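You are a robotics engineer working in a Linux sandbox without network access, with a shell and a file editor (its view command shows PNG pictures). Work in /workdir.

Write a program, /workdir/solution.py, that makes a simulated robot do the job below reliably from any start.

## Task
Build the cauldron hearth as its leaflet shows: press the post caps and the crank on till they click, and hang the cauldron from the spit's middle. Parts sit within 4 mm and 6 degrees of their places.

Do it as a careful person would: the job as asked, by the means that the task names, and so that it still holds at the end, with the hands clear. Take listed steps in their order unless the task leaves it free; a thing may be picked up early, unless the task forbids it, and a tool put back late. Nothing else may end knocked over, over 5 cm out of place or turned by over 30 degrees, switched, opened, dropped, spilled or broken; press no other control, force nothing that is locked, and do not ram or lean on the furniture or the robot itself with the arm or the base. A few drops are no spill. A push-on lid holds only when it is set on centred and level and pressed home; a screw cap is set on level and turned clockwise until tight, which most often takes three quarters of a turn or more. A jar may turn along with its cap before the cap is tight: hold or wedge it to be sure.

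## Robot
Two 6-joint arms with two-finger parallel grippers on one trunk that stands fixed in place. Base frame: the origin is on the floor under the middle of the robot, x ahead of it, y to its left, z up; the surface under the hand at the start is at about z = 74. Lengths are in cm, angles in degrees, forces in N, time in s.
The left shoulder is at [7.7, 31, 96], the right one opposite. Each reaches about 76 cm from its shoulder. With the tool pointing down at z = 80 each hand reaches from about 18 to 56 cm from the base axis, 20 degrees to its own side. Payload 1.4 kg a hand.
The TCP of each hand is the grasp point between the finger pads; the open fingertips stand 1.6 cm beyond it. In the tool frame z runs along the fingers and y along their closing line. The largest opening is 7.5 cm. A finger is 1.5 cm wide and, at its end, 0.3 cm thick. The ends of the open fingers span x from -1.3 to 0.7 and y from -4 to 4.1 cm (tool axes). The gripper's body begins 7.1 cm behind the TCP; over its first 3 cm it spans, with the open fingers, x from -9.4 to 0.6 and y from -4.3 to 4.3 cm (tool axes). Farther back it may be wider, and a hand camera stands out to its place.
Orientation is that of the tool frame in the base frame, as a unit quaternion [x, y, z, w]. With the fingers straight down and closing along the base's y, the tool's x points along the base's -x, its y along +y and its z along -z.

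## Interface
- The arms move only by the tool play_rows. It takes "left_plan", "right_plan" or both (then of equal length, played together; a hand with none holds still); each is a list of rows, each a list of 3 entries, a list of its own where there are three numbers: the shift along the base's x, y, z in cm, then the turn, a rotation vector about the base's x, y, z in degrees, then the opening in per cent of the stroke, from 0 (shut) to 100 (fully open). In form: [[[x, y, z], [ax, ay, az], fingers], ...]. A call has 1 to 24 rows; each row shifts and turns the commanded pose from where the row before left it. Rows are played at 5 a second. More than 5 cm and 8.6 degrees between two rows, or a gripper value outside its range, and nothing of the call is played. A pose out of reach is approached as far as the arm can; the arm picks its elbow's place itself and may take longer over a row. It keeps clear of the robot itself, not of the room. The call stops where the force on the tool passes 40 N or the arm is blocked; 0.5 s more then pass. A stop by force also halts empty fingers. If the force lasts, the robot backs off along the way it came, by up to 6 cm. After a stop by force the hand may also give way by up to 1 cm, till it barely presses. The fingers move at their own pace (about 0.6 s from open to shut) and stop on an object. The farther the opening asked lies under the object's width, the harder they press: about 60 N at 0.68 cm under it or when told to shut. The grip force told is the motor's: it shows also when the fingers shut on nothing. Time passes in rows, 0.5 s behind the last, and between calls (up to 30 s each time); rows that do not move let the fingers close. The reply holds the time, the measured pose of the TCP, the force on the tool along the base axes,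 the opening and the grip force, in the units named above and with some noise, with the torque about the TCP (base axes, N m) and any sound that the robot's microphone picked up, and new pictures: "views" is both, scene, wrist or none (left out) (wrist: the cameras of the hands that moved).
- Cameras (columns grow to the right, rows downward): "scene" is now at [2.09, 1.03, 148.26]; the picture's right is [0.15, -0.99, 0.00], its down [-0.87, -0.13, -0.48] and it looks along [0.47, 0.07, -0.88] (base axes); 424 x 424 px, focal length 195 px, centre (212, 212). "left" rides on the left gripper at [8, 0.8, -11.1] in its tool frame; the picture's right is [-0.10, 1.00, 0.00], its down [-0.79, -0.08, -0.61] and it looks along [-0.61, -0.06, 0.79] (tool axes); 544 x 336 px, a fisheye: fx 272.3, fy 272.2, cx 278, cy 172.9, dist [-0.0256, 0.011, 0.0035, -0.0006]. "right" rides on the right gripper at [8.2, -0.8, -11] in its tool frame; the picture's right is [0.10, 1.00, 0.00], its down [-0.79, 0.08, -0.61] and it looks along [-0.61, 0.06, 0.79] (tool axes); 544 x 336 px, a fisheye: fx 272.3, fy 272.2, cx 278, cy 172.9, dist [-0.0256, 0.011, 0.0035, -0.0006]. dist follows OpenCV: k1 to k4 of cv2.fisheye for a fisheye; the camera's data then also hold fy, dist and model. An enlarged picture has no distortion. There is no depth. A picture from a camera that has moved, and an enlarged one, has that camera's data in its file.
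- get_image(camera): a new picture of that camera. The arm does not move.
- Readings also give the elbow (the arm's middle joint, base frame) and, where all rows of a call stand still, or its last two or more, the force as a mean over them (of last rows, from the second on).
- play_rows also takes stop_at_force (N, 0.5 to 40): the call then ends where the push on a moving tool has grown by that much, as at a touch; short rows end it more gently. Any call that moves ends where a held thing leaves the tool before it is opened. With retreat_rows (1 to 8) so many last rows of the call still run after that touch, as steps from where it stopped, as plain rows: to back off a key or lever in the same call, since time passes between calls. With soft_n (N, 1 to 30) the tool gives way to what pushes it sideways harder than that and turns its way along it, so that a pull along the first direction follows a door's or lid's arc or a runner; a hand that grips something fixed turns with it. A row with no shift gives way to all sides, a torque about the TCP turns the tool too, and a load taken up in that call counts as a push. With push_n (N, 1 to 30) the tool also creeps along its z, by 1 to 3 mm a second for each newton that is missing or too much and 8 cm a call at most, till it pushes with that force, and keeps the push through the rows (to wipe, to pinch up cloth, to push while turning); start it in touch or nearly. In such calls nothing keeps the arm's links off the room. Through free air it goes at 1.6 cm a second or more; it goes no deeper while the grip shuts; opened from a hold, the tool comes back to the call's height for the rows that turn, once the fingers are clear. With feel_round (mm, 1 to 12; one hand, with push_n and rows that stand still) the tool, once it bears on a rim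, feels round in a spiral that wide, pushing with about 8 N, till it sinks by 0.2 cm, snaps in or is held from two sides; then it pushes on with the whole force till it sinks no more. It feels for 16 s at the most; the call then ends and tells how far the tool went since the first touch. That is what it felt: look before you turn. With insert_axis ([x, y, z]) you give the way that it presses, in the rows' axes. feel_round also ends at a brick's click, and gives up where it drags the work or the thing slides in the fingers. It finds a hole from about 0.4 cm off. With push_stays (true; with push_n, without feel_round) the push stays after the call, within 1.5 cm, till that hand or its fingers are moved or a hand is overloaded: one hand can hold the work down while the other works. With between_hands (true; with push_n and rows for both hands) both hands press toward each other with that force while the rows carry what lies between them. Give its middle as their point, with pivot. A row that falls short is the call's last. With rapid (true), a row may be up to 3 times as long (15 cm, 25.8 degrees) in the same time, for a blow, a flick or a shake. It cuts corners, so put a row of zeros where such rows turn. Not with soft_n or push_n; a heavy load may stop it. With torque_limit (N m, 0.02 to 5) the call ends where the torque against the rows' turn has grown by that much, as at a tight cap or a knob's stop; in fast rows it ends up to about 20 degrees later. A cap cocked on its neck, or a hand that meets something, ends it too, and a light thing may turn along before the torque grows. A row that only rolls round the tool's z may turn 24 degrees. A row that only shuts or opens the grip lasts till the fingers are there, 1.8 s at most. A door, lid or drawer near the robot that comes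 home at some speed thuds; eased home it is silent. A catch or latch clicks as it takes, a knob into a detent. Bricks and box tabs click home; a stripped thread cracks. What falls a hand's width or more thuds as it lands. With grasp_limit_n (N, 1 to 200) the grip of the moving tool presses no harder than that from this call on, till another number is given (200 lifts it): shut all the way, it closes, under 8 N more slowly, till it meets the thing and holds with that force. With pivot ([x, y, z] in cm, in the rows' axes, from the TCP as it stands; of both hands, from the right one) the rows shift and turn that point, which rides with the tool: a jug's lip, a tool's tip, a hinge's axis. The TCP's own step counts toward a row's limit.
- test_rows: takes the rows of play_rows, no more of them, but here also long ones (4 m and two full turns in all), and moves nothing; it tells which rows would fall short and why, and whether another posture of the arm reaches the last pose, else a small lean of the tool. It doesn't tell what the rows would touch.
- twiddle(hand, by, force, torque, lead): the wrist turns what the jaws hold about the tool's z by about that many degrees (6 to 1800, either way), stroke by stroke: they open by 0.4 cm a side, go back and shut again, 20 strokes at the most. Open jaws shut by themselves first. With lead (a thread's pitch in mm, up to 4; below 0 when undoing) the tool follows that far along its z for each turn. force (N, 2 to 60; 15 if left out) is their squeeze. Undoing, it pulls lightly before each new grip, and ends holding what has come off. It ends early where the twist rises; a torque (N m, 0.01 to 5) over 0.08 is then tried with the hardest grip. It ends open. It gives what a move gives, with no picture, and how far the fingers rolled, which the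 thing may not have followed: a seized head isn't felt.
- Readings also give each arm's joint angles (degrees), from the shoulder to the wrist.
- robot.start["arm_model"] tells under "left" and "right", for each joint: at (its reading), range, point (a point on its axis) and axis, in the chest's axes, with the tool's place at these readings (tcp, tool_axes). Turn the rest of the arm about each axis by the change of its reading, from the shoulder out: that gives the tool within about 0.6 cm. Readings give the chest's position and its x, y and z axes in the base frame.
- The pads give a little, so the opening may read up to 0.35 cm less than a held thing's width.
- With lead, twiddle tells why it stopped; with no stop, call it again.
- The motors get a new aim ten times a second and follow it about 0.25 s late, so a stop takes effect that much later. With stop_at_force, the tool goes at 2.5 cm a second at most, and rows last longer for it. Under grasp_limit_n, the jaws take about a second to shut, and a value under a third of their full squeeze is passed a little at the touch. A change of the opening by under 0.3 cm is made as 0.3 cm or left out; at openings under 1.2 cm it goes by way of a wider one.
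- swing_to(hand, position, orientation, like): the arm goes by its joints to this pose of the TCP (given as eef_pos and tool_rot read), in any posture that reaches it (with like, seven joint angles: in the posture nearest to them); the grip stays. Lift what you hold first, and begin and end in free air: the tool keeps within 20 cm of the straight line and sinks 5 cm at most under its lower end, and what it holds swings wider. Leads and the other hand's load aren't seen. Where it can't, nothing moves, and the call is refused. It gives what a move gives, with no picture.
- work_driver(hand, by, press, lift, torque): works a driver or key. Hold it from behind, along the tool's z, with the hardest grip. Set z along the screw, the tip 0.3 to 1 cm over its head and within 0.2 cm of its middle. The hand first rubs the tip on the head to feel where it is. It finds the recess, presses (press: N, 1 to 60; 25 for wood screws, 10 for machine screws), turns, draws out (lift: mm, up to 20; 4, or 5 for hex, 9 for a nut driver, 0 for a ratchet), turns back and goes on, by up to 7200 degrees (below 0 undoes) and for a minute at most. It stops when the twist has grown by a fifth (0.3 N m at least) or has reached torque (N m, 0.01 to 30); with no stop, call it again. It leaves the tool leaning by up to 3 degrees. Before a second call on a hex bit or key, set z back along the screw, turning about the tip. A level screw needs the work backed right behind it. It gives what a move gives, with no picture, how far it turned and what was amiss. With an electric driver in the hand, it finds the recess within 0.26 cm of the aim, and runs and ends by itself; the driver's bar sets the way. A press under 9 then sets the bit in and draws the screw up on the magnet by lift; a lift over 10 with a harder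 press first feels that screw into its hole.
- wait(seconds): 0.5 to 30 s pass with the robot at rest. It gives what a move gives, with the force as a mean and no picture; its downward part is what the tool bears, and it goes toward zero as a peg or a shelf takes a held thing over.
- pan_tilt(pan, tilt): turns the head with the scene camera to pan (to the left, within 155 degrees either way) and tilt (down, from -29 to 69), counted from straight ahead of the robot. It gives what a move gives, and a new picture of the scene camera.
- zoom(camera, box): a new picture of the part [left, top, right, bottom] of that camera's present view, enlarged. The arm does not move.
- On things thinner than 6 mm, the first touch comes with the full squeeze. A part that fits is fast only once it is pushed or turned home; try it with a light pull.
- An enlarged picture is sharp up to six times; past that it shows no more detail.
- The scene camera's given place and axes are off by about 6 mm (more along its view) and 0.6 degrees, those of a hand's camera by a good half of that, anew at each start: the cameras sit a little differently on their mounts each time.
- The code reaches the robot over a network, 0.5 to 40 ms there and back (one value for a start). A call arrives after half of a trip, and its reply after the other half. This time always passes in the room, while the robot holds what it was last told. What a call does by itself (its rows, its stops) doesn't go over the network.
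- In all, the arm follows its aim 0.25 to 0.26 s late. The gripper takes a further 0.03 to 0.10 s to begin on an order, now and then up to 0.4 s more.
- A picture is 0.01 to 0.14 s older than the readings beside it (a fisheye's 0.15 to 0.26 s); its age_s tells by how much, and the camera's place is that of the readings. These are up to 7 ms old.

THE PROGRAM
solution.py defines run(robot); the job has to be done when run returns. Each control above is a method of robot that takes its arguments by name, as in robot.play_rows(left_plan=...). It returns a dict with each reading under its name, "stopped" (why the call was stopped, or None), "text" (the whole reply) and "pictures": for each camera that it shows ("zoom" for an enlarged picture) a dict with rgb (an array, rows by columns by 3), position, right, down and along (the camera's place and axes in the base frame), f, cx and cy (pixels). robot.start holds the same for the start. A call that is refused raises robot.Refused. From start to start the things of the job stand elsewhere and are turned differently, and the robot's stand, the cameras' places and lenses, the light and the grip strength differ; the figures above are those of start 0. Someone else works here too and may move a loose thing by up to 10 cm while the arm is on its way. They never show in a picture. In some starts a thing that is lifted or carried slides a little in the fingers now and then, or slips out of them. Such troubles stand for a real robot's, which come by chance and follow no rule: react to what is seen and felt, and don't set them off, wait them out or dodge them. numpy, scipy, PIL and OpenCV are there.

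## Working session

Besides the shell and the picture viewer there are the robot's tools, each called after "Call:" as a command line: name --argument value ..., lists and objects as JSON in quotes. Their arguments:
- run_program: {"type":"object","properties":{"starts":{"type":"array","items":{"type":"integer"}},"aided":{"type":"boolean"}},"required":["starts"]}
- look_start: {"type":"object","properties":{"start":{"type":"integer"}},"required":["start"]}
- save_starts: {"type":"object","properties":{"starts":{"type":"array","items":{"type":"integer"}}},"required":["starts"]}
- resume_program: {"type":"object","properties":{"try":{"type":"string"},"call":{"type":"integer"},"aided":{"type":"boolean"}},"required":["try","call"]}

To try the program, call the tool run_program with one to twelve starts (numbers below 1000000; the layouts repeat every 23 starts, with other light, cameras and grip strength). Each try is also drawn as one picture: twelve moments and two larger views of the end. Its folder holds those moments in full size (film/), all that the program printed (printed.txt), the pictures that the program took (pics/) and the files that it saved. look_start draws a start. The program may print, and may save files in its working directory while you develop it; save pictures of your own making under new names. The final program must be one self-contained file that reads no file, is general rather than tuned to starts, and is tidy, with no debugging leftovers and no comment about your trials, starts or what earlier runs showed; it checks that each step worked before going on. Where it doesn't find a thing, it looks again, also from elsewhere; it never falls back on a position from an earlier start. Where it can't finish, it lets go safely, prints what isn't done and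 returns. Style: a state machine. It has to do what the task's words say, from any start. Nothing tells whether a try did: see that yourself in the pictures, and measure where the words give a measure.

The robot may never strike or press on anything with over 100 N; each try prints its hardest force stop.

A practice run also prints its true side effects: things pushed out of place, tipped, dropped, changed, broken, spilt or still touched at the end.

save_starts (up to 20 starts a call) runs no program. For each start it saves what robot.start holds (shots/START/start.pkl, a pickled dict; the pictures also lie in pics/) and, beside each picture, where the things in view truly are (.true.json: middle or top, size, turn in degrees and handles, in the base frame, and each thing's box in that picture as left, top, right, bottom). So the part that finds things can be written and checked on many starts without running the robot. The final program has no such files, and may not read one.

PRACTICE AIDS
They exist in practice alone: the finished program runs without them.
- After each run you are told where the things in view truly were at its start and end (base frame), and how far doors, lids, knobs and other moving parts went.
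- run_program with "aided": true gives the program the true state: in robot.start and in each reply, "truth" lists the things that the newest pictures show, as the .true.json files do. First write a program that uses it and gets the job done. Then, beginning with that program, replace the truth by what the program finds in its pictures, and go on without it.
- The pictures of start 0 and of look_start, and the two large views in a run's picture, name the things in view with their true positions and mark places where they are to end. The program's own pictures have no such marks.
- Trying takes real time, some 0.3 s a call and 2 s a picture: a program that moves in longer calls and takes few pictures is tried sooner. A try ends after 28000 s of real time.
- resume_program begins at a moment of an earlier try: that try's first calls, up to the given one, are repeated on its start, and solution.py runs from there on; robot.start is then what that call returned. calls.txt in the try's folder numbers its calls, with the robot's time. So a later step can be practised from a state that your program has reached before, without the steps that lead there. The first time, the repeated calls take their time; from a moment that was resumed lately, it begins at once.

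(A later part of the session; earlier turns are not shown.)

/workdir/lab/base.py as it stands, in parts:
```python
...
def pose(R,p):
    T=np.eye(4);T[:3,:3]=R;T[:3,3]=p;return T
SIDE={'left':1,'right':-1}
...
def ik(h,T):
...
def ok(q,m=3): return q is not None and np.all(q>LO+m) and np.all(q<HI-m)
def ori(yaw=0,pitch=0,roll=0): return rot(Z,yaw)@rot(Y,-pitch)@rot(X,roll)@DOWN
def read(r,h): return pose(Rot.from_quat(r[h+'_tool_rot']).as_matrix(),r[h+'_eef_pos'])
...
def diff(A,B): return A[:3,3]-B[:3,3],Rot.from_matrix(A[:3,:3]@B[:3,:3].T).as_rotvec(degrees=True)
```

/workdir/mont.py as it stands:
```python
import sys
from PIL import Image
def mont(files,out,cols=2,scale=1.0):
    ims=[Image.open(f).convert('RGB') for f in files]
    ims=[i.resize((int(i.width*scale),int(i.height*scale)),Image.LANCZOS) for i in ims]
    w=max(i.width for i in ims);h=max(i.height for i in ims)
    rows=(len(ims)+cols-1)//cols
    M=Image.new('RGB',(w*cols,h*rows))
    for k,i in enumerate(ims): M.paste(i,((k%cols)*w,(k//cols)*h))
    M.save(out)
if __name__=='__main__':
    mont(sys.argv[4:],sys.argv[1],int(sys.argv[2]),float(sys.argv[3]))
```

Call:
run_program --starts '[0]'

```text
start 0: the program ran to its end; ended at 63 s after 78 calls; force stops 0; side effects: none; picture: runs/004_start0/film.png
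truly, at the start (base frame, cm): flame light middle [38.9, 18.5, 76.8], turned 100.0 degrees; fire ring middle [55.4, 43.7, 74.7], turned 94.0 degrees; forked post middle [56.1, 32.0, 83.0], turned -90.0 degrees; forked post middle [56.1, 26.2, 83.0], turned 0.0 degrees; spit bar middle [44.8, -28.0, 76.5], turned -90.0 degrees; big spit gear middle [55.3, -21.9, 77.4], turned 180.0 degrees; little spit gear middle [55.3, -16.4, 76.6], turned 180.0 degrees; hook cauldron middle [49.8, 20.9, 79.9], turned -131.0 degrees; fire log middle [34.5, 11.5, 75.6], turned 177.0 degrees; fire log middle [34.5, 2.0, 75.6], turned 177.0 degrees; fire log middle [34.5, -7.5, 75.6], turned 177.0 degrees; little pumpkin middle [34.0, -21.5, 77.2], turned -6.0 degrees; little toadstool middle [61.8, -28.7, 75.4], turned -86.0 degrees; post cap middle [32.5, 34.4, 76.0], turned -19.0 degrees; post cap middle [61.1, 27.2, 75.8], turned 142.0 degrees; spit crank middle [47.2, -19.0, 75.7], turned 0.0 degrees
truly, at the end (base frame, cm): flame light middle [38.9, 18.5, 76.8], turned 100.0 degrees; fire ring middle [55.4, 43.7, 74.7], turned 94.0 degrees; forked post middle [56.1, 32.0, 83.0], turned -90.0 degrees; forked post middle [56.1, 26.2, 83.0], turned 0.0 degrees; spit bar middle [44.8, -28.0, 76.5], turned -90.0 degrees; big spit gear middle [55.3, -21.9, 77.4], turned 180.0 degrees; little spit gear middle [55.3, -16.4, 76.6], turned 180.0 degrees; hook cauldron middle [49.8, 20.9, 79.9], turned -131.0 degrees; fire log middle [34.5, 11.5, 75.6], turned 177.0 degrees; fire log middle [34.5, 2.0, 75.6], turned 177.0 degrees; fire log middle [34.5, -7.5, 75.6], turned 177.0 degrees; little pumpkin middle [34.0, -21.5, 77.2], turned -6.0 degrees; little toadstool middle [61.8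, -28.7, 75.4], turned -86.0 degrees; post cap middle [32.5, 34.4, 76.0], turned -19.0 degrees; post cap middle [61.1, 27.2, 75.8], turned 142.0 degrees; spit crank middle [47.2, -19.0, 75.7], turned 0.0 degrees
 [0.04 0.02 0.04] 0.37
[8, 0, 0] (0, 0, 0) 3 0 err [-0.06 -0.1  -0.97] [-0.  -0.8 -0. ] F [-5.0, -0.4, -0.4] 50.0 None fk [-0.   -0.02  0.04] 0.36
[0, 0, 5] (0, 0, 0) 3 0 err [ 1.35 -0.07 -1.17] [-0.   -4.01 -0.02] F [2.1, 0.7, 1.0] 51.1 None fk [-0.01  0.03  0.03] 0.34
[-8, 0, 0] (0, 0, 0) 3 0 err [-0.19 -0.11 -1.17] [0.   0.23 0.  ] F [2.6, -0.4, 1.4] 52.2 None fk [-0.02  0.01 -0.04] 0.37
[0, 0, -5] (0, 0, 0) 3 0 err [-0.09 -0.06 -0.77] [-0.   -0.69 -0.  ] F [-0.2, -0.4, -0.6] 53.4 None fk [-0.    0.02 -0.04] 0.44
[8, 0, 0] (0, 0, 0) 3 0 err [-0.23  0.05 -0.94] [-0.   -0.8   0.23] F [-4.2, -0.5, -0.3] 54.5 None fk [ 0.02 -0.02 -0.02] 0.35
[0, 0, 5] (0, 0, 0) 3 0 err [ 1.11 -0.05 -1.02] [-0.   -3.78  0.1 ] F [-2.6, -0.6, -1.1] 55.6 None fk [0.04 0.01 0.  ] 0.35
[-8, 0, 0] (0, 0, 0) 3 0 err [-0.23 -0.07 -1.06] [-0.    0.23  0.12] F [3.3, -0.4, 0.5] 56.8 None fk [-0.02  0.03 -0.03] 0.37
[0, 0, -5] (0, 0, 0) 3 0 err [-0.2  -0.03 -0.62] [-0.   -0.69  0.11] F [0.0, 0.3, 0.8] 57.9 None fk [ 0.01 -0.01  0.  ] 0.33
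[25, 0, 10] (0, 0, 0) 10 0 err [-14.6   -0.1   -7.66] [-0.   -3.67  0.1 ] F [-4.6, 0.4, -1.1] 59.2 None fk [ 0.01  0.05 -0.02] 0.54
time: 59.2
left_eef_pos: [26.73, 45.49, 97.01]
left_tool_rot: [0.0, 1.0, 0.007, -0.005]
left_ft_force: [-0.2, -0.6, 0.2]
left_torque: [0.0, 0.01, -0.01]
left_width: 7.51
left_grasp_force: 0.0
left_joint angles: [-31.1, 5.2, 0.0, 101.5, 73.4, 91.0, -31.1]
left_elbow: [9.79, 32.3, 122.3]
right_eef_pos: [49.66, -29.91, 94.44]
right_tool_rot: [0.0, 0.999, 0.004, 0.035]
right_ft_force: [-4.6, 0.4, -1.1]
right_torque: [-0.03, -0.17, 0.0]
right_width: 7.51
right_grasp_force: 0.0
right_joint angles: [0.0, 48.2, 0.0, 43.9, 83.9, 89.5, -0.1]
right_elbow: [27.7, -30.03, 113.62]
right hand out of reach, approached as far as the arm can: row 4 (row 4: joint 4 at its end (1 is at the shoulder); short by 0.9 cm and 0.0 degrees)
right joints allow a turn about the tool's z of: [120.0, -120.0]
chest position: [0.01, -0.01, 96.0]
chest axes: [[1.0, 0.0, 0.0], [0.0, 1.0, 0.0], [0.0, 0.0, 1.0]]
head pan, tilt: [8.7, 61.6]
[0, 0, 0] (0, 0, 0) 1 0 err [-14.26  -0.08  -7.28] [-0.  -4.7  0.1] F [-1.2, -0.1, -1.0] 59.9 None fk [ 0.    0.04 -0.02] 0.25
[-25, 0, -10] (0, 0, 0) 10 0 err [-15.89  -0.05  -7.36] [-0.   -0.12  0.11] F [1.7, 0.3, 0.9] 62.5 None fk [0.02 0.01 0.01] 0.75
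0.6463913917541504
0.5424466133117676
0.2630305290222168
0.5431931018829346
{'stopped': None, 'text': 'every row is in reach', 'every row is in reach': '', 'pictures': {}}
```

```bash
cd /workdir; cat runs/004_start0/printed.txt | grep -v left_ | cut -c1-200
```

```text
left (array([ 0.03, -0.01, -0.01]), array([ 0.03, -0.02, -0.  ])) [-0.05 -0.02  0.01  0.05 -0.02 -0.05]
right (array([-0.  ,  0.04, -0.02]), array([0.04, 0.08, 0.12])) [-0.05 -0.09  0.06 -0.03  0.06  0.07]
[0, 0, 0] (0, 0, 0) 1 0 err [ 0.01 -0.01  0.  ] [0. 0. 0.] F [-0.7, 0.9, -0.5] 0.7 None fk [ 0.    0.   -0.02] 0.27
time: 0.7
right_eef_pos: [34.27, -19.82, 97.1]
right_tool_rot: [0.001, 1.0, 0.004, 0.003]
right_ft_force: [-0.7, 0.9, -0.5]
right_mean force: [0.18, 0.24, -0.1]
right_torque: [-0.01, -0.01, 0.0]
right_width: 7.51
right_grasp_force: 0.1
right_joint angles: [17.1, 15.0, 0.0, 89.6, 75.0, 89.6, 17.2]
right_elbow: [14.41, -27.4, 121.49]
right joints allow a turn about the tool's z of: [100.0, -140.0]
chest position: [0.01, -0.01, 96.0]
chest axes: [[1.0, 0.0, 0.0], [0.0, 1.0, 0.0], [0.0, 0.0, 1.0]]
head pan, tilt: [8.7, 61.6]
[5, -10, -5] (0, 0, 0) 5 0 err [-0.16 -0.02  0.19] [-0.23  0.23  0.  ] F [-1.4, 1.0, -0.1] 2.3 None fk [-0.    0.03  0.06] 0.40
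[0, 0, 0] (0, 0, 0) 1 3 err [-0.2   0.    0.23] [-0.23  0.23  0.  ] F [-1.0, 0.5, -0.4] 3.6 None fk [-0.    0.01  0.03] 0.29
[0, 0, 0] (0, 0, 0) 1 3 err [-0.2   0.    0.23] [-0.23  0.23  0.  ] F [-0.9, -0.3, -0.1] 4.9 None fk [-0.    0.01  0.03] 0.33
[0.05 0.   0.  ] (0, 0, 0) 1 0 err [-0.25  0.    0.23] [-0.23  0.23  0.  ] F [-1.3, 0.3, 0.2] 5.7 None fk [-0.    0.01  0.03] 0.19
[0.05 0.   0.  ] (0, 0, 0) 1 0 err [-0.18  0.01  0.14] [-0.23  0.34  0.  ] F [-0.8, -0.4, 0.3] 6.4 None fk [-0.   -0.    0.01] 0.39
[0.05 0.   0.  ] (0, 0, 0) 1 0 err [-0.23  0.01  0.15] [-0.23  0.34  0.  ] F [-0.2, 0.4, 0.5] 7.1 None fk [-0. -0. -0.] 0.23
[0.05 0.   0.  ] (0, 0, 0) 1 0 err [-0.21 -0.03  0.14] [-0.23  0.23  0.  ] F [0.0, 0.6, 0.2] 7.8 None fk [ 0.02 -0.03  0.03] 0.19
[0.05 0.   0.  ] (0, 0, 0) 1 0 err [-0.25 -0.03  0.14] [-0.23  0.23  0.  ] F [-0.5, 0.2, 0.9] 8.6 None fk [ 0.01 -0.02  0.03] 0.21
[0.05 0.   0.  ] (0, 0, 0) 1 0 err [-0.22 -0.03  0.17] [-0.23  0.23  0.  ] F [-1.7, -0.1, -0.2] 9.3 None fk [ 0.01  0.04 -0.04] 0.21
[-0.05 -0.   -0.  ] (0, 0, 0) 1 0 err [-0.07 -0.04  0.08] [-0.23  0.   -0.  ] F [0.8, -0.1, -0.1] 10.0 None fk [-0.01 -0.01 -0.01] 0.23
[-0.05 -0.   -0.  ] (0, 0, 0) 1 0 err [-0.04 -0.03  0.07] [-0.23  0.   -0.  ] F [0.6, 0.4, 0.0] 10.8 None fk [-0.03 -0.02  0.01] 0.18
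[-0.05 -0.   -0.  ] (0, 0, 0) 1 0 err [ 0.   -0.04  0.08] [-0.23  0.   -0.  ] F [-0.1, -0.6, -0.3] 11.5 None fk [-0.02 -0.01 -0.  ] 0.25
[-0.05 -0.   -0.  ] (0, 0, 0) 1 0 err [-0.13 -0.03 -0.03] [-0.23  0.46  0.  ] F [0.0, 1.2, 0.9] 12.2 None fk [ 0.    0.04 -0.04] 0.21
[-0.05 -0.   -0.  ] (0, 0, 0) 1 0 err [-0.08 -0.03 -0.04] [-0.23  0.46  0.  ] F [0.7, 0.3, -1.0] 12.9 None fk [-0.04  0.04 -0.03] 0.22
[-0.05 -0.   -0.  ] (0, 0, 0) 1 0 err [-0.03 -0.03 -0.04] [-0.23  0.46  0.  ] F [1.0, -0.1, 0.2] 13.7 None fk [-0.04  0.04 -0.03] 0.21
[0.   0.05 0.  ] (0, 0, 0) 1 0 err [-0.03 -0.08 -0.04] [-0.23  0.46  0.  ] F [0.3, -0.3, 0.0] 14.4 None fk [-0.04  0.04 -0.03] 0.23
[0.   0.05 0.  ] (0, 0, 0) 1 0 err [ 0.   -0.03 -0.1 ] [-0.23  0.34  0.12] F [1.8, -0.4, 0.8] 15.1 None fk [ 0.02 -0.    0.03] 0.22
[0.   0.05 0.  ] (0, 0, 0) 1 0 err [-0.05 -0.05 -0.11] [-0.23  0.46  0.12] F [0.9, 0.4, -0.8] 15.8 None fk [-0.03  0.03  0.  ] 0.22
[0.   0.05 0.  ] (0, 0, 0) 1 0 err [-0.04 -0.12 -0.11] [-0.23  0.46  0.12] F [0.3, 0.1, 0.7] 16.6 None fk [ 0.01 -0.01 -0.01] 0.32
[0.   0.05 0.  ] (0, 0, 0) 1 0 err [-0.04 -0.13 -0.11] [-0.23  0.46  0.12] F [0.1, -0.6, 0.7] 17.3 None fk [0.01 0.01 0.05] 0.25
[0.   0.05 0.  ] (0, 0, 0) 1 0 err [-0.04 -0.14 -0.09] [-0.23  0.46  0.12] F [1.2, -0.3, 1.0] 18.0 None fk [ 0.01 -0.02  0.03] 0.22
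[-0.   -0.05 -0.  ] (0, 0, 0) 1 0 err [-0.04 -0.1  -0.09] [-0.23  0.46  0.12] F [0.7, -0.1, -0.1] 18.8 None fk [ 0.01 -0.02  0.03] 0.22
[-0.   -0.05 -0.  ] (0, 0, 0) 1 0 err [-0.03 -0.11 -0.1 ] [-0.23  0.46  0.  ] F [0.8, 0.0, -0.1] 19.5 None fk [ 0.   -0.02  0.04] 0.20
[-0.   -0.05 -0.  ] (0, 0, 0) 1 0 err [-0.04 -0.05 -0.11] [-0.23  0.46  0.  ] F [0.9, -0.2, -0.5] 20.2 None fk [ 0.01 -0.03  0.05] 0.21
[-0.   -0.05 -0.  ] (0, 0, 0) 1 0 err [-0.12 -0.09 -0.12] [-0.23  0.57 -0.11] F [1.2, 0.5, 0.4] 20.9 None fk [-0.    0.   -0.01] 0.23
[-0.   -0.05 -0.  ] (0, 0, 0) 1 0 err [-0.13 -0.01 -0.13] [-0.23  0.57  0.  ] F [0.5, -0.3, 0.4] 21.7 None fk [ 0.01 -0.03 -0.  ] 0.37
[-0.   -0.05 -0.  ] (0, 0, 0) 1 0 err [-0.1  -0.05 -0.11] [-0.23  0.57 -0.11] F [0.1, 0.5, 0.3] 22.4 None fk [-0.02 -0.   -0.02] 0.23
[0.   0.   0.05] (0, 0, 0) 1 0 err [-0.13 -0.02 -0.15] [-0.23  0.57 -0.11] F [0.4, -0.4, 0.3] 23.1 None fk [-0.04 -0.03 -0.03] 0.24
[0.   0.   0.05] (0, 0, 0) 1 0 err [-0.12 -0.02 -0.2 ] [-0.23  0.57 -0.11] F [0.6, 0.3, 0.3] 23.9 None fk [-0.05 -0.03 -0.03] 0.23
[0.   0.   0.05] (0, 0, 0) 1 0 err [-0.14 -0.02 -0.23] [-0.23  0.69 -0.11] F [-0.6, 0.2, -0.1] 24.6 None fk [ 0.02 -0.03 -0.01] 0.22
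[0.   0.   0.05] (0, 0, 0) 1 0 err [-0.13 -0.02 -0.28] [-0.23  0.57 -0.11] F [0.0, -0.3, -0.5] 25.3 None fk [ 0.01 -0.03 -0.01] 0.24
[0.   0.   0.05] (0, 0, 0) 1 0 err [-0.15 -0.03 -0.28] [-0.23  0.57 -0.11] F [-0.5, 0.3, -0.4] 26.0 None fk [-0.01 -0.02 -0.05] 0.22
[0.   0.   0.05] (0, 0, 0) 1 0 err [-0.13 -0.03 -0.34] [-0.23  0.57 -0.11] F [0.9, 0.8, -1.0] 26.8 None fk [-0.03 -0.02 -0.04] 0.38
[-0.   -0.   -0.05] (0, 0, 0) 1 0 err [-0.11 -0.04 -0.3 ] [-0.23  0.57 -0.11] F [0.3, 0.3, -0.5] 27.5 None fk [ 0.04 -0.01 -0.  ] 0.23
[-0.   -0.   -0.05] (0, 0, 0) 1 0 err [-0.12 -0.04 -0.24] [-0.23  0.57 -0.11] F [-0.5, 0.4, -0.6] 28.2 None fk [-0.04 -0.01 -0.04] 0.27
[-0.   -0.   -0.05] (0, 0, 0) 1 0 err [-0.1  -0.04 -0.19] [-0.23  0.46 -0.11] F [-0.3, -0.1, -0.1] 28.9 None fk [-0.02 -0.01 -0.05] 0.25
[-0.   -0.   -0.05] (0, 0, 0) 1 0 err [-0.08 -0.03 -0.16] [-0.23  0.46 -0.11] F [0.8, -0.4, -0.1] 29.7 None fk [-0.04 -0.02 -0.03] 0.21
[-0.   -0.   -0.05] (0, 0, 0) 1 0 err [-0.09 -0.03 -0.11] [-0.23  0.46 -0.11] F [1.2, -0.2, 0.2] 30.4 None fk [-0.03 -0.02 -0.03] 0.21
[-0.   -0.   -0.05] (0, 0, 0) 1 0 err [-0.05 -0.03 -0.1 ] [-0.23  0.34 -0.11] F [0.6, 1.1, -0.4] 31.1 None fk [ 0.02 -0.02 -0.01] 0.19
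[0, 0, 0] [0.5 0.  0. ] 1 0 err [-0.06 -0.01 -0.08] [-0.5   0.34 -0.11] F [-0.2, 0.5, -0.2] 31.8 None fk [-0.01 -0.01 -0.02] 0.35
[0, 0, 0] [0.5 0.  0. ] 1 0 err [-0.07  0.02 -0.08] [-0.2   0.34  0.24] F [1.3, -0.1, 0.4] 32.6 None fk [ 0.   -0.04  0.04] 0.23
[0, 0, 0] [0.5 0.  0. ] 1 0 err [-0.03  0.04 -0.08] [-0.24  0.34  0.12] F [0.2, 0.1, 0.8] 33.3 None fk [ 0.    0.   -0.02] 0.24
[0, 0, 0] [-0.5 -0.  -0. ] 1 0 err [ 0.02  0.09 -0.08] [-0.2   0.11  0.23] F [2.4, 0.7, -0.4] 34.0 None fk [-0.   -0.01  0.02] 0.23
[0, 0, 0] [-0.5 -0.  -0. ] 1 0 err [-0.12  0.04 -0.08] [0.07 0.57 0.35] F [-3.0, -1.1, -0.9] 34.8 None fk [ 0.    0.04 -0.01] 0.22
[0, 0, 0] [-0.5 -0.  -0. ] 1 0 err [-0.05  0.04 -0.05] [0.69 0.34 0.35] F [-0.6, 0.0, -1.5] 35.5 None fk [-0.02  0.01  0.01] 0.26
[0, 0, 0] [0.  0.5 0. ] 1 0 err [-0.05 -0.03 -0.06] [ 0.34 -0.16  0.34] F [-0.1, -1.0, -0.1] 36.2 None fk [-0.02 -0.01  0.02] 0.22
[0, 0, 0] [0.  0.5 0. ] 1 0 err [ 0.   -0.04  0.12] [ 0.11 -0.2  -0.11] F [-2.9, 0.4, -0.9] 36.9 None fk [ 0.02 -0.03  0.04] 0.36
[0, 0, 0] [0.  0.5 0. ] 1 0 err [ 0.03 -0.06  0.06] [ 0.   -0.24 -0.11] F [-0.8, 0.4, -0.6] 37.7 None fk [ 0.02  0.03 -0.02] 0.27
[0, 0, 0] [-0.  -0.5 -0. ] 1 0 err [ 0.08 -0.08  0.07] [ 0.    0.15 -0.11] F [0.2, -0.2, 0.4] 38.4 None fk [ 0.02 -0.02  0.01] 0.24
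[0, 0, 0] [-0.  -0.5 -0. ] 1 0 err [-0.09 -0.11 -0.05] [ 0.    0.53 -0.23] F [1.1, -0.9, -0.3] 39.1 None fk [ 0.03  0.01 -0.03] 0.26
[0, 0, 0] [-0.  -0.5 -0. ] 1 0 err [-0.09 -0.06 -0.11] [ 0.    0.69 -0.11] F [0.1, -0.4, -0.1] 39.9 None fk [ 0.02 -0.03 -0.01] 0.23
[0, 0, 0] [0.  0.  0.5] 1 0 err [-0.1  -0.08 -0.12] [-0.    0.8  -0.27] F [0.9, 0.4, -0.1] 40.6 None fk [0.03 0.03 0.  ] 0.24
[0, 0, 0] [0.  0.  0.5] 1 0 err [-0.02 -0.08 -0.15] [ 0.11  0.23 -0.43] F [1.5, 0.2, 1.2] 41.3 None fk [-0.02  0.02  0.  ] 0.23
[0, 0, 0] [0.  0.  0.5] 1 0 err [-0.08 -0.04 -0.15] [-0.01  0.45 -0.12] F [0.6, 0.2, 0.3] 42.0 None fk [-0.   -0.03  0.01] 0.38
[0, 0, 0] [-0.  -0.  -0.5] 1 0 err [-0.1  -0.05 -0.14] [-0.01  0.57  0.15] F [1.4, 0.1, -1.0] 42.8 None fk [-0.02 -0.01  0.01] 0.23
[0, 0, 0] [-0.  -0.  -0.5] 1 0 err [-0.08 -0.01 -0.16] [-0.    0.45  0.42] F [-0.7, -0.1, 0.2] 43.5 None fk [-0.   -0.03  0.02] 0.22
[0, 0, 0] [-0.  -0.  -0.5] 1 0 err [-0.04 -0.15 -0.16] [-0.    0.34  0.12] F [1.3, 0.8, -0.4] 44.2 None fk [0.   0.03 0.01] 0.26
[8, 0, 0] (0, 0, 0) 3 0 err [ 0.19 -0.02  0.12] [-0.   -0.46  0.34] F [-4.1, 0.3, -0.8] 45.5 None fk [ 0.01  0.04 -0.02] 0.48
[0, 0, 5] (0, 0, 0) 3 0 err [ 1.29 -0.01 -1.17] [-0.   -3.9   0.33] F [-2.3, -0.3, -1.4] 46.6 None fk [ 0.02  0.   -0.01] 0.33
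[-8, 0, 0] (0, 0, 0) 3 0 err [-0.22 -0.03 -1.11] [0.   0.46 0.12] F [2.9, -0.4, 0.9] 47.7 None fk [ 0.01 -0.01 -0.02] 0.47
[0, 0, -5] (0, 0, 0) 3 0 err [-0.15  0.06 -0.71] [-0.   -0.46  0.11] F [0.6, 0.5, 0.7] 48.9 None fk [0.04 0.02 0.04] 0.37
[8, 0, 0] (0, 0, 0) 3 0 err [-0.06 -0.1  -0.97] [-0.  -0.8 -0. ] F [-5.0, -0.4, -0.4] 50.0 None fk [-0.   -0.02  0.04] 0.36
[0, 0, 5] (0, 0, 0) 3 0 err [ 1.35 -0.07 -1.17] [-0.   -4.01 -0.02] F [2.1, 0.7, 1.0] 51.1 None fk [-0.01  0.03  0.03] 0.34
[-8, 0, 0] (0, 0, 0) 3 0 err [-0.19 -0.11 -1.17] [0.   0.23 0.  ] F [2.6, -0.4, 1.4] 52.2 None fk [-0.02  0.01 -0.04] 0.37
[0, 0, -5] (0, 0, 0) 3 0 err [-0.09 -0.06 -0.77] [-0.   -0.69 -0.  ] F [-0.2, -0.4, -0.6] 53.4 None fk [-0.    0.02 -0.04] 0.44
[8, 0, 0] (0, 0, 0) 3 0 err [-0.23  0.05 -0.94] [-0.   -0.8   0.23] F [-4.2, -0.5, -0.3] 54.5 None fk [ 0.02 -0.02 -0.02] 0.35
[0, 0, 5] (0, 0, 0) 3 0 err [ 1.11 -0.05 -1.02] [-0.   -3.78  0.1 ] F [-2.6, -0.6, -1.1] 55.6 None fk [0.04 0.01 0.  ] 0.35
[-8, 0, 0] (0, 0, 0) 3 0 err [-0.23 -0.07 -1.06] [-0.    0.23  0.12] F [3.3, -0.4, 0.5] 56.8 None fk [-0.02  0.03 -0.03] 0.37
[0, 0, -5] (0, 0, 0) 3 0 err [-0.2  -0.03 -0.62] [-0.   -0.69  0.11] F [0.0, 0.3, 0.8] 57.9 None fk [ 0.01 -0.01  0.  ] 0.33
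[25, 0, 10] (0, 0, 0) 10 0 err [-14.6   -0.1   -7.66] [-0.   -3.67  0.1 ] F [-4.6, 0.4, -1.1] 59.2 None fk [ 0.01  0.05 -0.02] 0.54
time: 59.2
right_eef_pos: [49.66, -29.91, 94.44]
right_tool_rot: [0.0, 0.999, 0.004, 0.035]
right_ft_force: [-4.6, 0.4, -1.1]
right_torque: [-0.03, -0.17, 0.0]
right_width: 7.51
right_grasp_force: 0.0
right_joint angles: [0.0, 48.2, 0.0, 43.9, 83.9, 89.5, -0.1]
right_elbow: [27.7, -30.03, 113.62]
right hand out of reach, approached as far as the arm can: row 4 (row 4: joint 4 at its end (1 is at the shoulder); short by 0.9 cm and 0.0 degrees)
right joints allow a turn about the tool's z of: [120.0, -120.0]
chest position: [0.01, -0.01, 96.0]
chest axes: [[1.0, 0.0, 0.0], [0.0, 1.0, 0.0], [0.0, 0.0, 1.0]]
head pan, tilt: [8.7, 61.6]
[0, 0, 0] (0, 0, 0) 1 0 err [-14.26  -0.08  -7.28] [-0.  -4.7  0.1] F [-1.2, -0.1, -1.0] 59.9 None fk [ 0.    0.04 -0.02] 0.25
[-25, 0, -10] (0, 0, 0) 10 0 err [-15.89  -0.05  -7.36] [-0.   -0.12  0.11] F [1.7, 0.3, 0.9] 62.5 None fk [0.02 0.01 0.01] 0.75
0.6463913917541504
0.5424466133117676
0.2630305290222168
0.5431931018829346
{'stopped': None, 'text': 'every row is in reach', 'every row is in reach': '', 'pictures': {}}
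```

```bash
cd /workdir; df -h . | tail -1; cat >> lab/base.py <<'EOF'
class Lab:
    def __init__(s,robot):
        s.robot=robot;s.n=0;s.log={0:s.strip(robot.start)};s.state=dict(robot.start);s.op={'left':100,'right':100}
    def strip(s,r):
        d=dict(r);d['pictures']={k:{a:b for a,b in v.items() if a!='rgb'} for k,v in r.get('pictures',{}).items()};return d
    def call(s,name,**kw):
        r=getattr(s.robot,name)(**kw);s.n+=1
        s.state.update({k:v for k,v in r.items() if k!='pictures'})
        d=s.strip(r);d['state']={k:v for k,v in s.state.items() if k not in('pictures','arm_model','text')};d['call']=(name,kw);s.log[s.n]=d
        return r
    def save(s): pickle.dump(s.log,open('log.pkl','wb'))
    def T(s,h): return read(s.state,h)
    def go(s,h,T,op=None,step=3.,hold=0,**kw):
        if op is not None: s.op[h]=op
        d,rv=diff(T,s.T(h));n=int(max(1,np.ceil(np.linalg.norm(d)/step),np.ceil(np.linalg.norm(rv)/7)))
        rows=[[list(map(float,d/n)),list(map(float,rv/n)),s.op[h]]]*n+[[[0,0,0],[0,0,0],s.op[h]]]*hold
        for i in range(0,len(rows),24):
            r=s.call('play_rows',**{h+'_plan':rows[i:i+24]},**kw)
            if r['stopped']: print('STOP',r['stopped']);break
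        if 'out of reach' in r['text']: print([l for l in r['text'].split('\n') if 'reach' in l])
        return r
    def zoom(s,c,box): return s.call('zoom',camera=c,box=[int(b) for b in box])
    def scene_at(s,p,half=35):
        c=s.scene;d=np.array(p)-c['position'];u=c['cx']+c['f']*(d@c['right'])/(d@c['along']);v=c['cy']+c['f']*(d@c['down'])/(d@c['along'])
        u=np.clip(u,half,424-half);v=np.clip(v,half,424-half)
        return s.zoom('scene',[u-half,v-half,u+half,v+half])
    def head(s,pan,tilt): s.scene=s.call('pan_tilt',pan=pan,tilt=tilt)['pictures']['scene']
def park(h): return pose(ori(20*SIDE[h]),[26,42*SIDE[h],99])
EOF
cat > lab/e2.py <<'EOF'
def run(robot):
    L=Lab(robot);rng=np.random.default_rng(1)
    for h in SIDE: L.go(h,park(h))
    L.head(0,58)
    L.scene_at([43.3,2,77],38);L.scene_at([43.3,2,77],95)
    for h in SIDE:
        s=SIDE[h];k=0
        L.go(h,pose(ori(-20*s),[30,8*s,97]))
        while k<26:
            T=pose(ori(rng.uniform(-50,50)-30*s,rng.uniform(-15,40),rng.uniform(-22,22)),[rng.uniform(30,44),rng.uniform(-6,8)+2*s,rng.uniform(86,95)])
            cam=T[:3,:3]@[8,0,-11]+T[:3,3];ax=T[:3,:3]@[-.5,0,.85];hit=cam+ax*(77-cam[2])/ax[2]
            if np.linalg.norm(hit[:2]-[43.3,2])>7 or not ok(ik(h,T),6): continue
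            C=L.T(h);d,rv=diff(T,C)
            if not all(ok(ik(h,pose(Rot.from_rotvec(rv*t,degrees=True).as_matrix()@C[:3,:3],C[:3,3]+d*t)),2) for t in np.linspace(.1,1,10)): continue
            k+=1;L.go(h,T,hold=2);L.zoom(h,[110,0,446,336])
        L.go(h,pose(ori(-20*s),[30,8*s,97]));L.go(h,park(h))
    L.save()
EOF
cat lab/base.py lab/e2.py > solution.py
```

```text
/dev/vda        252G  1.4G   80G   2% /
```

Call:
run_program --starts '[7,30]'

```text
start 7: the program ran to its end; ended at 134 s after 115 calls; force stops 0; side effects: none; picture: runs/005_start7/film.png
truly, at the start (base frame, cm): flame light middle [35.6, 22.6, 76.8], turned -166.0 degrees; fire ring middle [37.7, 45.0, 74.7], turned 137.0 degrees; forked post middle [51.1, 32.0, 83.0], turned -90.0 degrees; forked post middle [51.1, 26.2, 83.0], turned 0.0 degrees; spit bar middle [39.8, -28.0, 76.5], turned -90.0 degrees; big spit gear middle [50.3, -21.9, 77.4], turned 180.0 degrees; little spit gear middle [50.3, -16.4, 76.6], turned 180.0 degrees; hook cauldron middle [50.3, 20.0, 79.9], turned -70.0 degrees; fire log middle [29.5, 11.5, 75.6], turned 178.0 degrees; fire log middle [29.5, 2.0, 75.6], turned 178.0 degrees; fire log middle [29.5, -7.5, 75.6], turned 178.0 degrees; little pumpkin middle [24.5, -4.6, 76.3], turned 178.0 degrees; little toadstool middle [34.5, -16.6, 77.4], turned -143.0 degrees; post cap middle [30.6, 21.6, 76.0], turned -85.0 degrees; spit crank middle [42.2, -19.0, 75.7], turned 0.0 degrees; hearth slab middle [43.3, 2.0, 77.2], turned -90.0 degrees
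truly, at the end (base frame, cm): flame light middle [35.6, 22.6, 76.8], turned -166.0 degrees; fire ring middle [37.7, 45.0, 74.7], turned 137.0 degrees; forked post middle [51.1, 32.0, 83.0], turned -90.0 degrees; forked post middle [51.1, 26.2, 83.0], turned 0.0 degrees; spit bar middle [39.8, -28.0, 76.5], turned -90.0 degrees; big spit gear middle [50.3, -21.9, 77.4], turned 180.0 degrees; little spit gear middle [50.3, -16.4, 76.6], turned 180.0 degrees; hook cauldron middle [50.3, 20.0, 79.9], turned -70.0 degrees; fire log middle [29.5, 11.5, 75.6], turned 178.0 degrees; fire log middle [29.5, 2.0, 75.6], turned 178.0 degrees; fire log middle [29.5, -7.5, 75.6], turned 178.0 degrees; little pumpkin middle [24.5, -4.6, 76.3], turned 178.0 degrees; little toadstool middle [34.5, -16.6, 77.4], turned -143.0 degrees; post cap middle [56.4, 34.4, 75.5], turned 12.0 degrees; post cap middle [30.6, 21.6, 76.0], turned -85.0 degrees; spit crank middle [42.2, -19.0, 75.7], turned 0.0 degrees

start 30: the program ran to its end; ended at 131 s after 115 calls; force stops 0; side effects: none; picture: runs/005_start30/film.png
truly, at the start (base frame, cm): flame light middle [35.6, 22.6, 76.8], turned -166.0 degrees; fire ring middle [37.7, 45.0, 74.7], turned 137.0 degrees; forked post middle [51.1, 32.0, 83.0], turned -90.0 degrees; forked post middle [51.1, 26.2, 83.0], turned 0.0 degrees; spit bar middle [39.8, -28.0, 76.5], turned -90.0 degrees; big spit gear middle [50.3, -21.9, 77.4], turned 180.0 degrees; little spit gear middle [50.3, -16.4, 76.6], turned 180.0 degrees; hook cauldron middle [50.3, 20.0, 79.9], turned -70.0 degrees; fire log middle [29.5, 11.5, 75.6], turned 178.0 degrees; fire log middle [29.5, 2.0, 75.6], turned 178.0 degrees; fire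 log middle [29.5, -7.5, 75.6], turned 178.0 degrees; little pumpkin middle [24.5, -4.6, 76.3], turned 178.0 degrees; little toadstool middle [34.5, -16.6, 77.4], turned -143.0 degrees; post cap middle [56.4, 34.4, 75.5], turned 12.0 degrees; post cap middle [30.6, 21.6, 76.0], turned -85.0 degrees; spit crank middle [42.2, -19.0, 75.7], turned 0.0 degrees
truly, at the end (base frame, cm): flame light middle [35.6, 22.6, 76.8], turned -166.0 degrees; fire ring middle [37.7, 45.0, 74.7], turned 137.0 degrees; forked post middle [51.1, 32.0, 83.0], turned -90.0 degrees; forked post middle [51.1, 26.2, 83.0], turned 0.0 degrees; spit bar middle [39.8, -28.0, 76.5], turned -90.0 degrees; big spit gear middle [50.3, -21.9, 77.4], turned 180.0 degrees; little spit gear middle [50.3, -16.4, 76.6], turned 180.0 degrees; hook cauldron middle [50.3, 20.0, 79.9], turned -70.0 degrees; fire log middle [29.5, 11.5, 75.6], turned 178.0 degrees; fire log middle [29.5, 2.0, 75.6], turned 178.0 degrees; fire log middle [29.5, -7.5, 75.6], turned 178.0 degrees; little pumpkin middle [24.5, -4.6, 76.3], turned 178.0 degrees; little toadstool middle [34.5, -16.6, 77.4], turned -143.0 degrees; post cap middle [56.4, 34.4, 75.5], turned 12.0 degrees; post cap middle [30.6, 21.6, 76.0], turned -85.0 degrees; spit crank middle [42.2, -19.0, 75.7], turned 0.0 degrees
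```

```bash
cd /workdir; cat runs/005_start7/printed.txt | head; P=runs/005_start7/pics; ls $P/*.png | head -8; python3 mont.py v/a.png 3 1.0 $(ls $P/*zoom.png | sed -n '1p;3p;4p;5p;6p;33p')
```

```text
runs/005_start7/pics/000_left.png
runs/005_start7/pics/000_right.png
runs/005_start7/pics/000_scene.png
runs/005_start7/pics/003_scene.png
runs/005_start7/pics/004_zoom.png
runs/005_start7/pics/005_zoom.png
runs/005_start7/pics/008_zoom.png
runs/005_start7/pics/011_zoom.png
```

View /workdir/v/a.png

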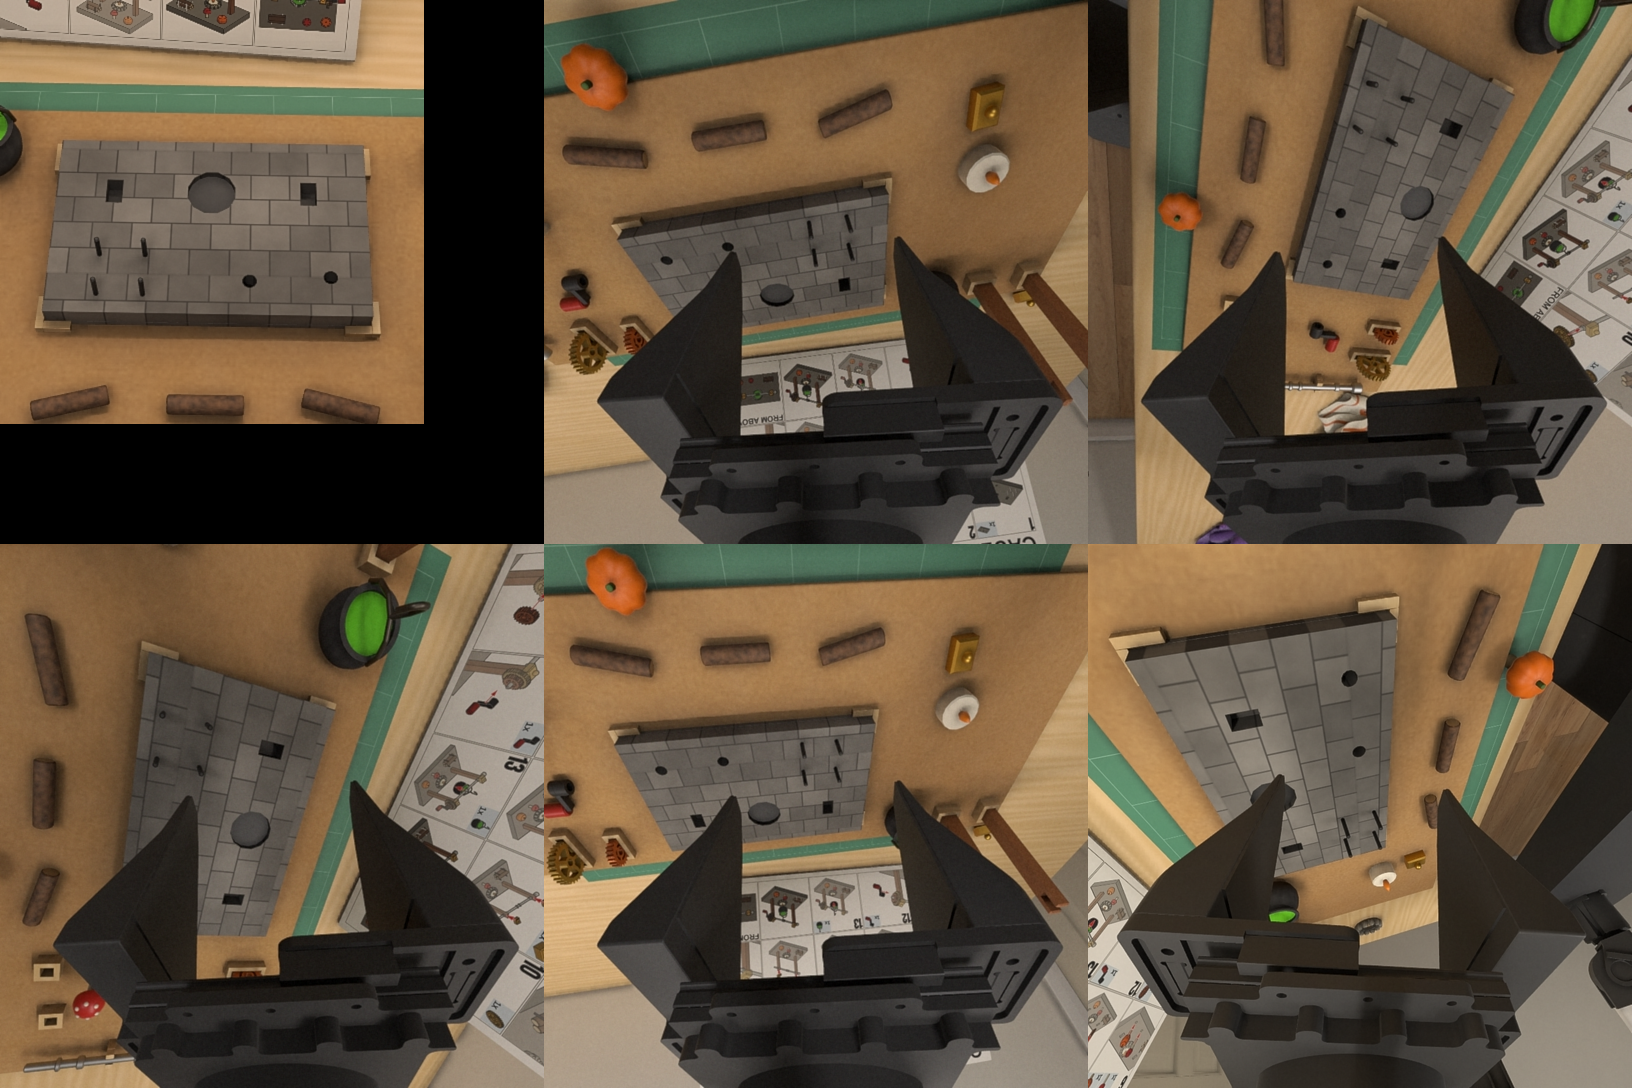

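```bash
cd /workdir; cat > lab/off.py <<'EOF'
import sys,pickle,glob,cv2,numpy as np
sys.path.insert(0,'/workdir/lab')
from base import *
from PIL import Image
from scipy.optimize import least_squares
from scipy.ndimage import map_coordinates
class Pic:
    def __init__(s,run,n,log):
        e=log[n];k=list(e['pictures'])[0];c=e['pictures'][k]
        s.rgb=np.array(Image.open(f'{run}/pics/{n:03d}_{k}.png').convert('RGB'))
        s.T=pose(np.c_[c['right'],c['down'],c['along']],c['position']);s.T[:3,:3]=Rot.from_matrix(s.T[:3,:3]).as_matrix()
        s.f=c['f'];s.c=np.array([c['cx'],c['cy']])-.5;s.cam=e['call'][1].get('camera','scene');s.state=e['state'];s.n=n;s.T0=s.T.copy()
    def proj(s,P,T=None):
        T=s.T if T is None else T
        d=(np.asarray(P,float)-T[:3,3])@T[:3,:3];return s.c+s.f*d[...,:2]/d[...,2:]
    def back(s,uv,z):
        d=np.c_[(np.atleast_2d(uv)-s.c)/s.f,np.ones(len(np.atleast_2d(uv)))]@s.T[:3,:3].T
        return s.T[:3,3]+d*((z-s.T[2,3])/d[:,2])[:,None]
    def ortho(s,x0,x1,y0,y1,z,ppc):
        xs=x1-(np.arange(int((x1-x0)*ppc))+.5)/ppc;ys=y1-(np.arange(int((y1-y0)*ppc))+.5)/ppc
        G=np.stack(np.broadcast_arrays(xs[:,None],ys[None,:],z),-1);uv=s.proj(G).astype(np.float32)
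        return cv2.remap(s.rgb,uv[...,0],uv[...,1],cv2.INTER_CUBIC)
def load(run):
    log=pickle.load(open(run+'/log.pkl','rb'))
    return log,[Pic(run,n,log) for n in sorted(log) if n>0 and log[n]['call'][0]=='zoom']
def nudge(T,x,about=None):
    about=T[:3,3] if about is None else np.asarray(about);R=Rot.from_rotvec(x[3:]).as_matrix()
    return pose(R@T[:3,:3],R@(T[:3,3]-about)+about+x[:3])
EOF
cat > o1.py <<'EOF'
from lab.off import *
out=[]
for run in ('runs/005_start7','runs/005_start30'):
    log,P=load(run);p=P[0]
    S=np.array([43.3,2,76.5])
    for z in (76.5,76.9):
        print(p.proj(np.array([[7.5,12,0],[7.5,-12,0],[-7.5,-12,0],[-7.5,12,0]])+[43.3,2,z]))
    out.append(cv2.resize(p.rgb[120:350,20:400],None,fx=4,fy=4,interpolation=cv2.INTER_CUBIC))
Image.fromarray(out[0]).save('v/a.png');Image.fromarray(cv2.resize(out[1],None,fx=.5,fy=.5)).save('v/b.png')
EOF
python3 o1.py
```

```text
Traceback (most recent call last):
  File "/workdir/o1.py", line 4, in <module>
    log,P=load(run);p=P[0]
          ~~~~^^^^^
  File "/workdir/lab/off.py", line 25, in load
    return log,[Pic(run,n,log) for n in sorted(log) if n>0 and log[n]['call'][0]=='zoom']
                ~~~^^^^^^^^^^^
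  File "/workdir/lab/off.py", line 10, in __init__
    s.rgb=np.array(Image.open(f'{run}/pics/{n:03d}_{k}.png').convert('RGB'))
                   ~~~~~~~~~~^^^^^^^^^^^^^^^^^^^^^^^^^^^^^^^
FileNotFoundError: [Errno 2] No such file or directory: 'runs/005_start7/pics/010_zoom.png'
```

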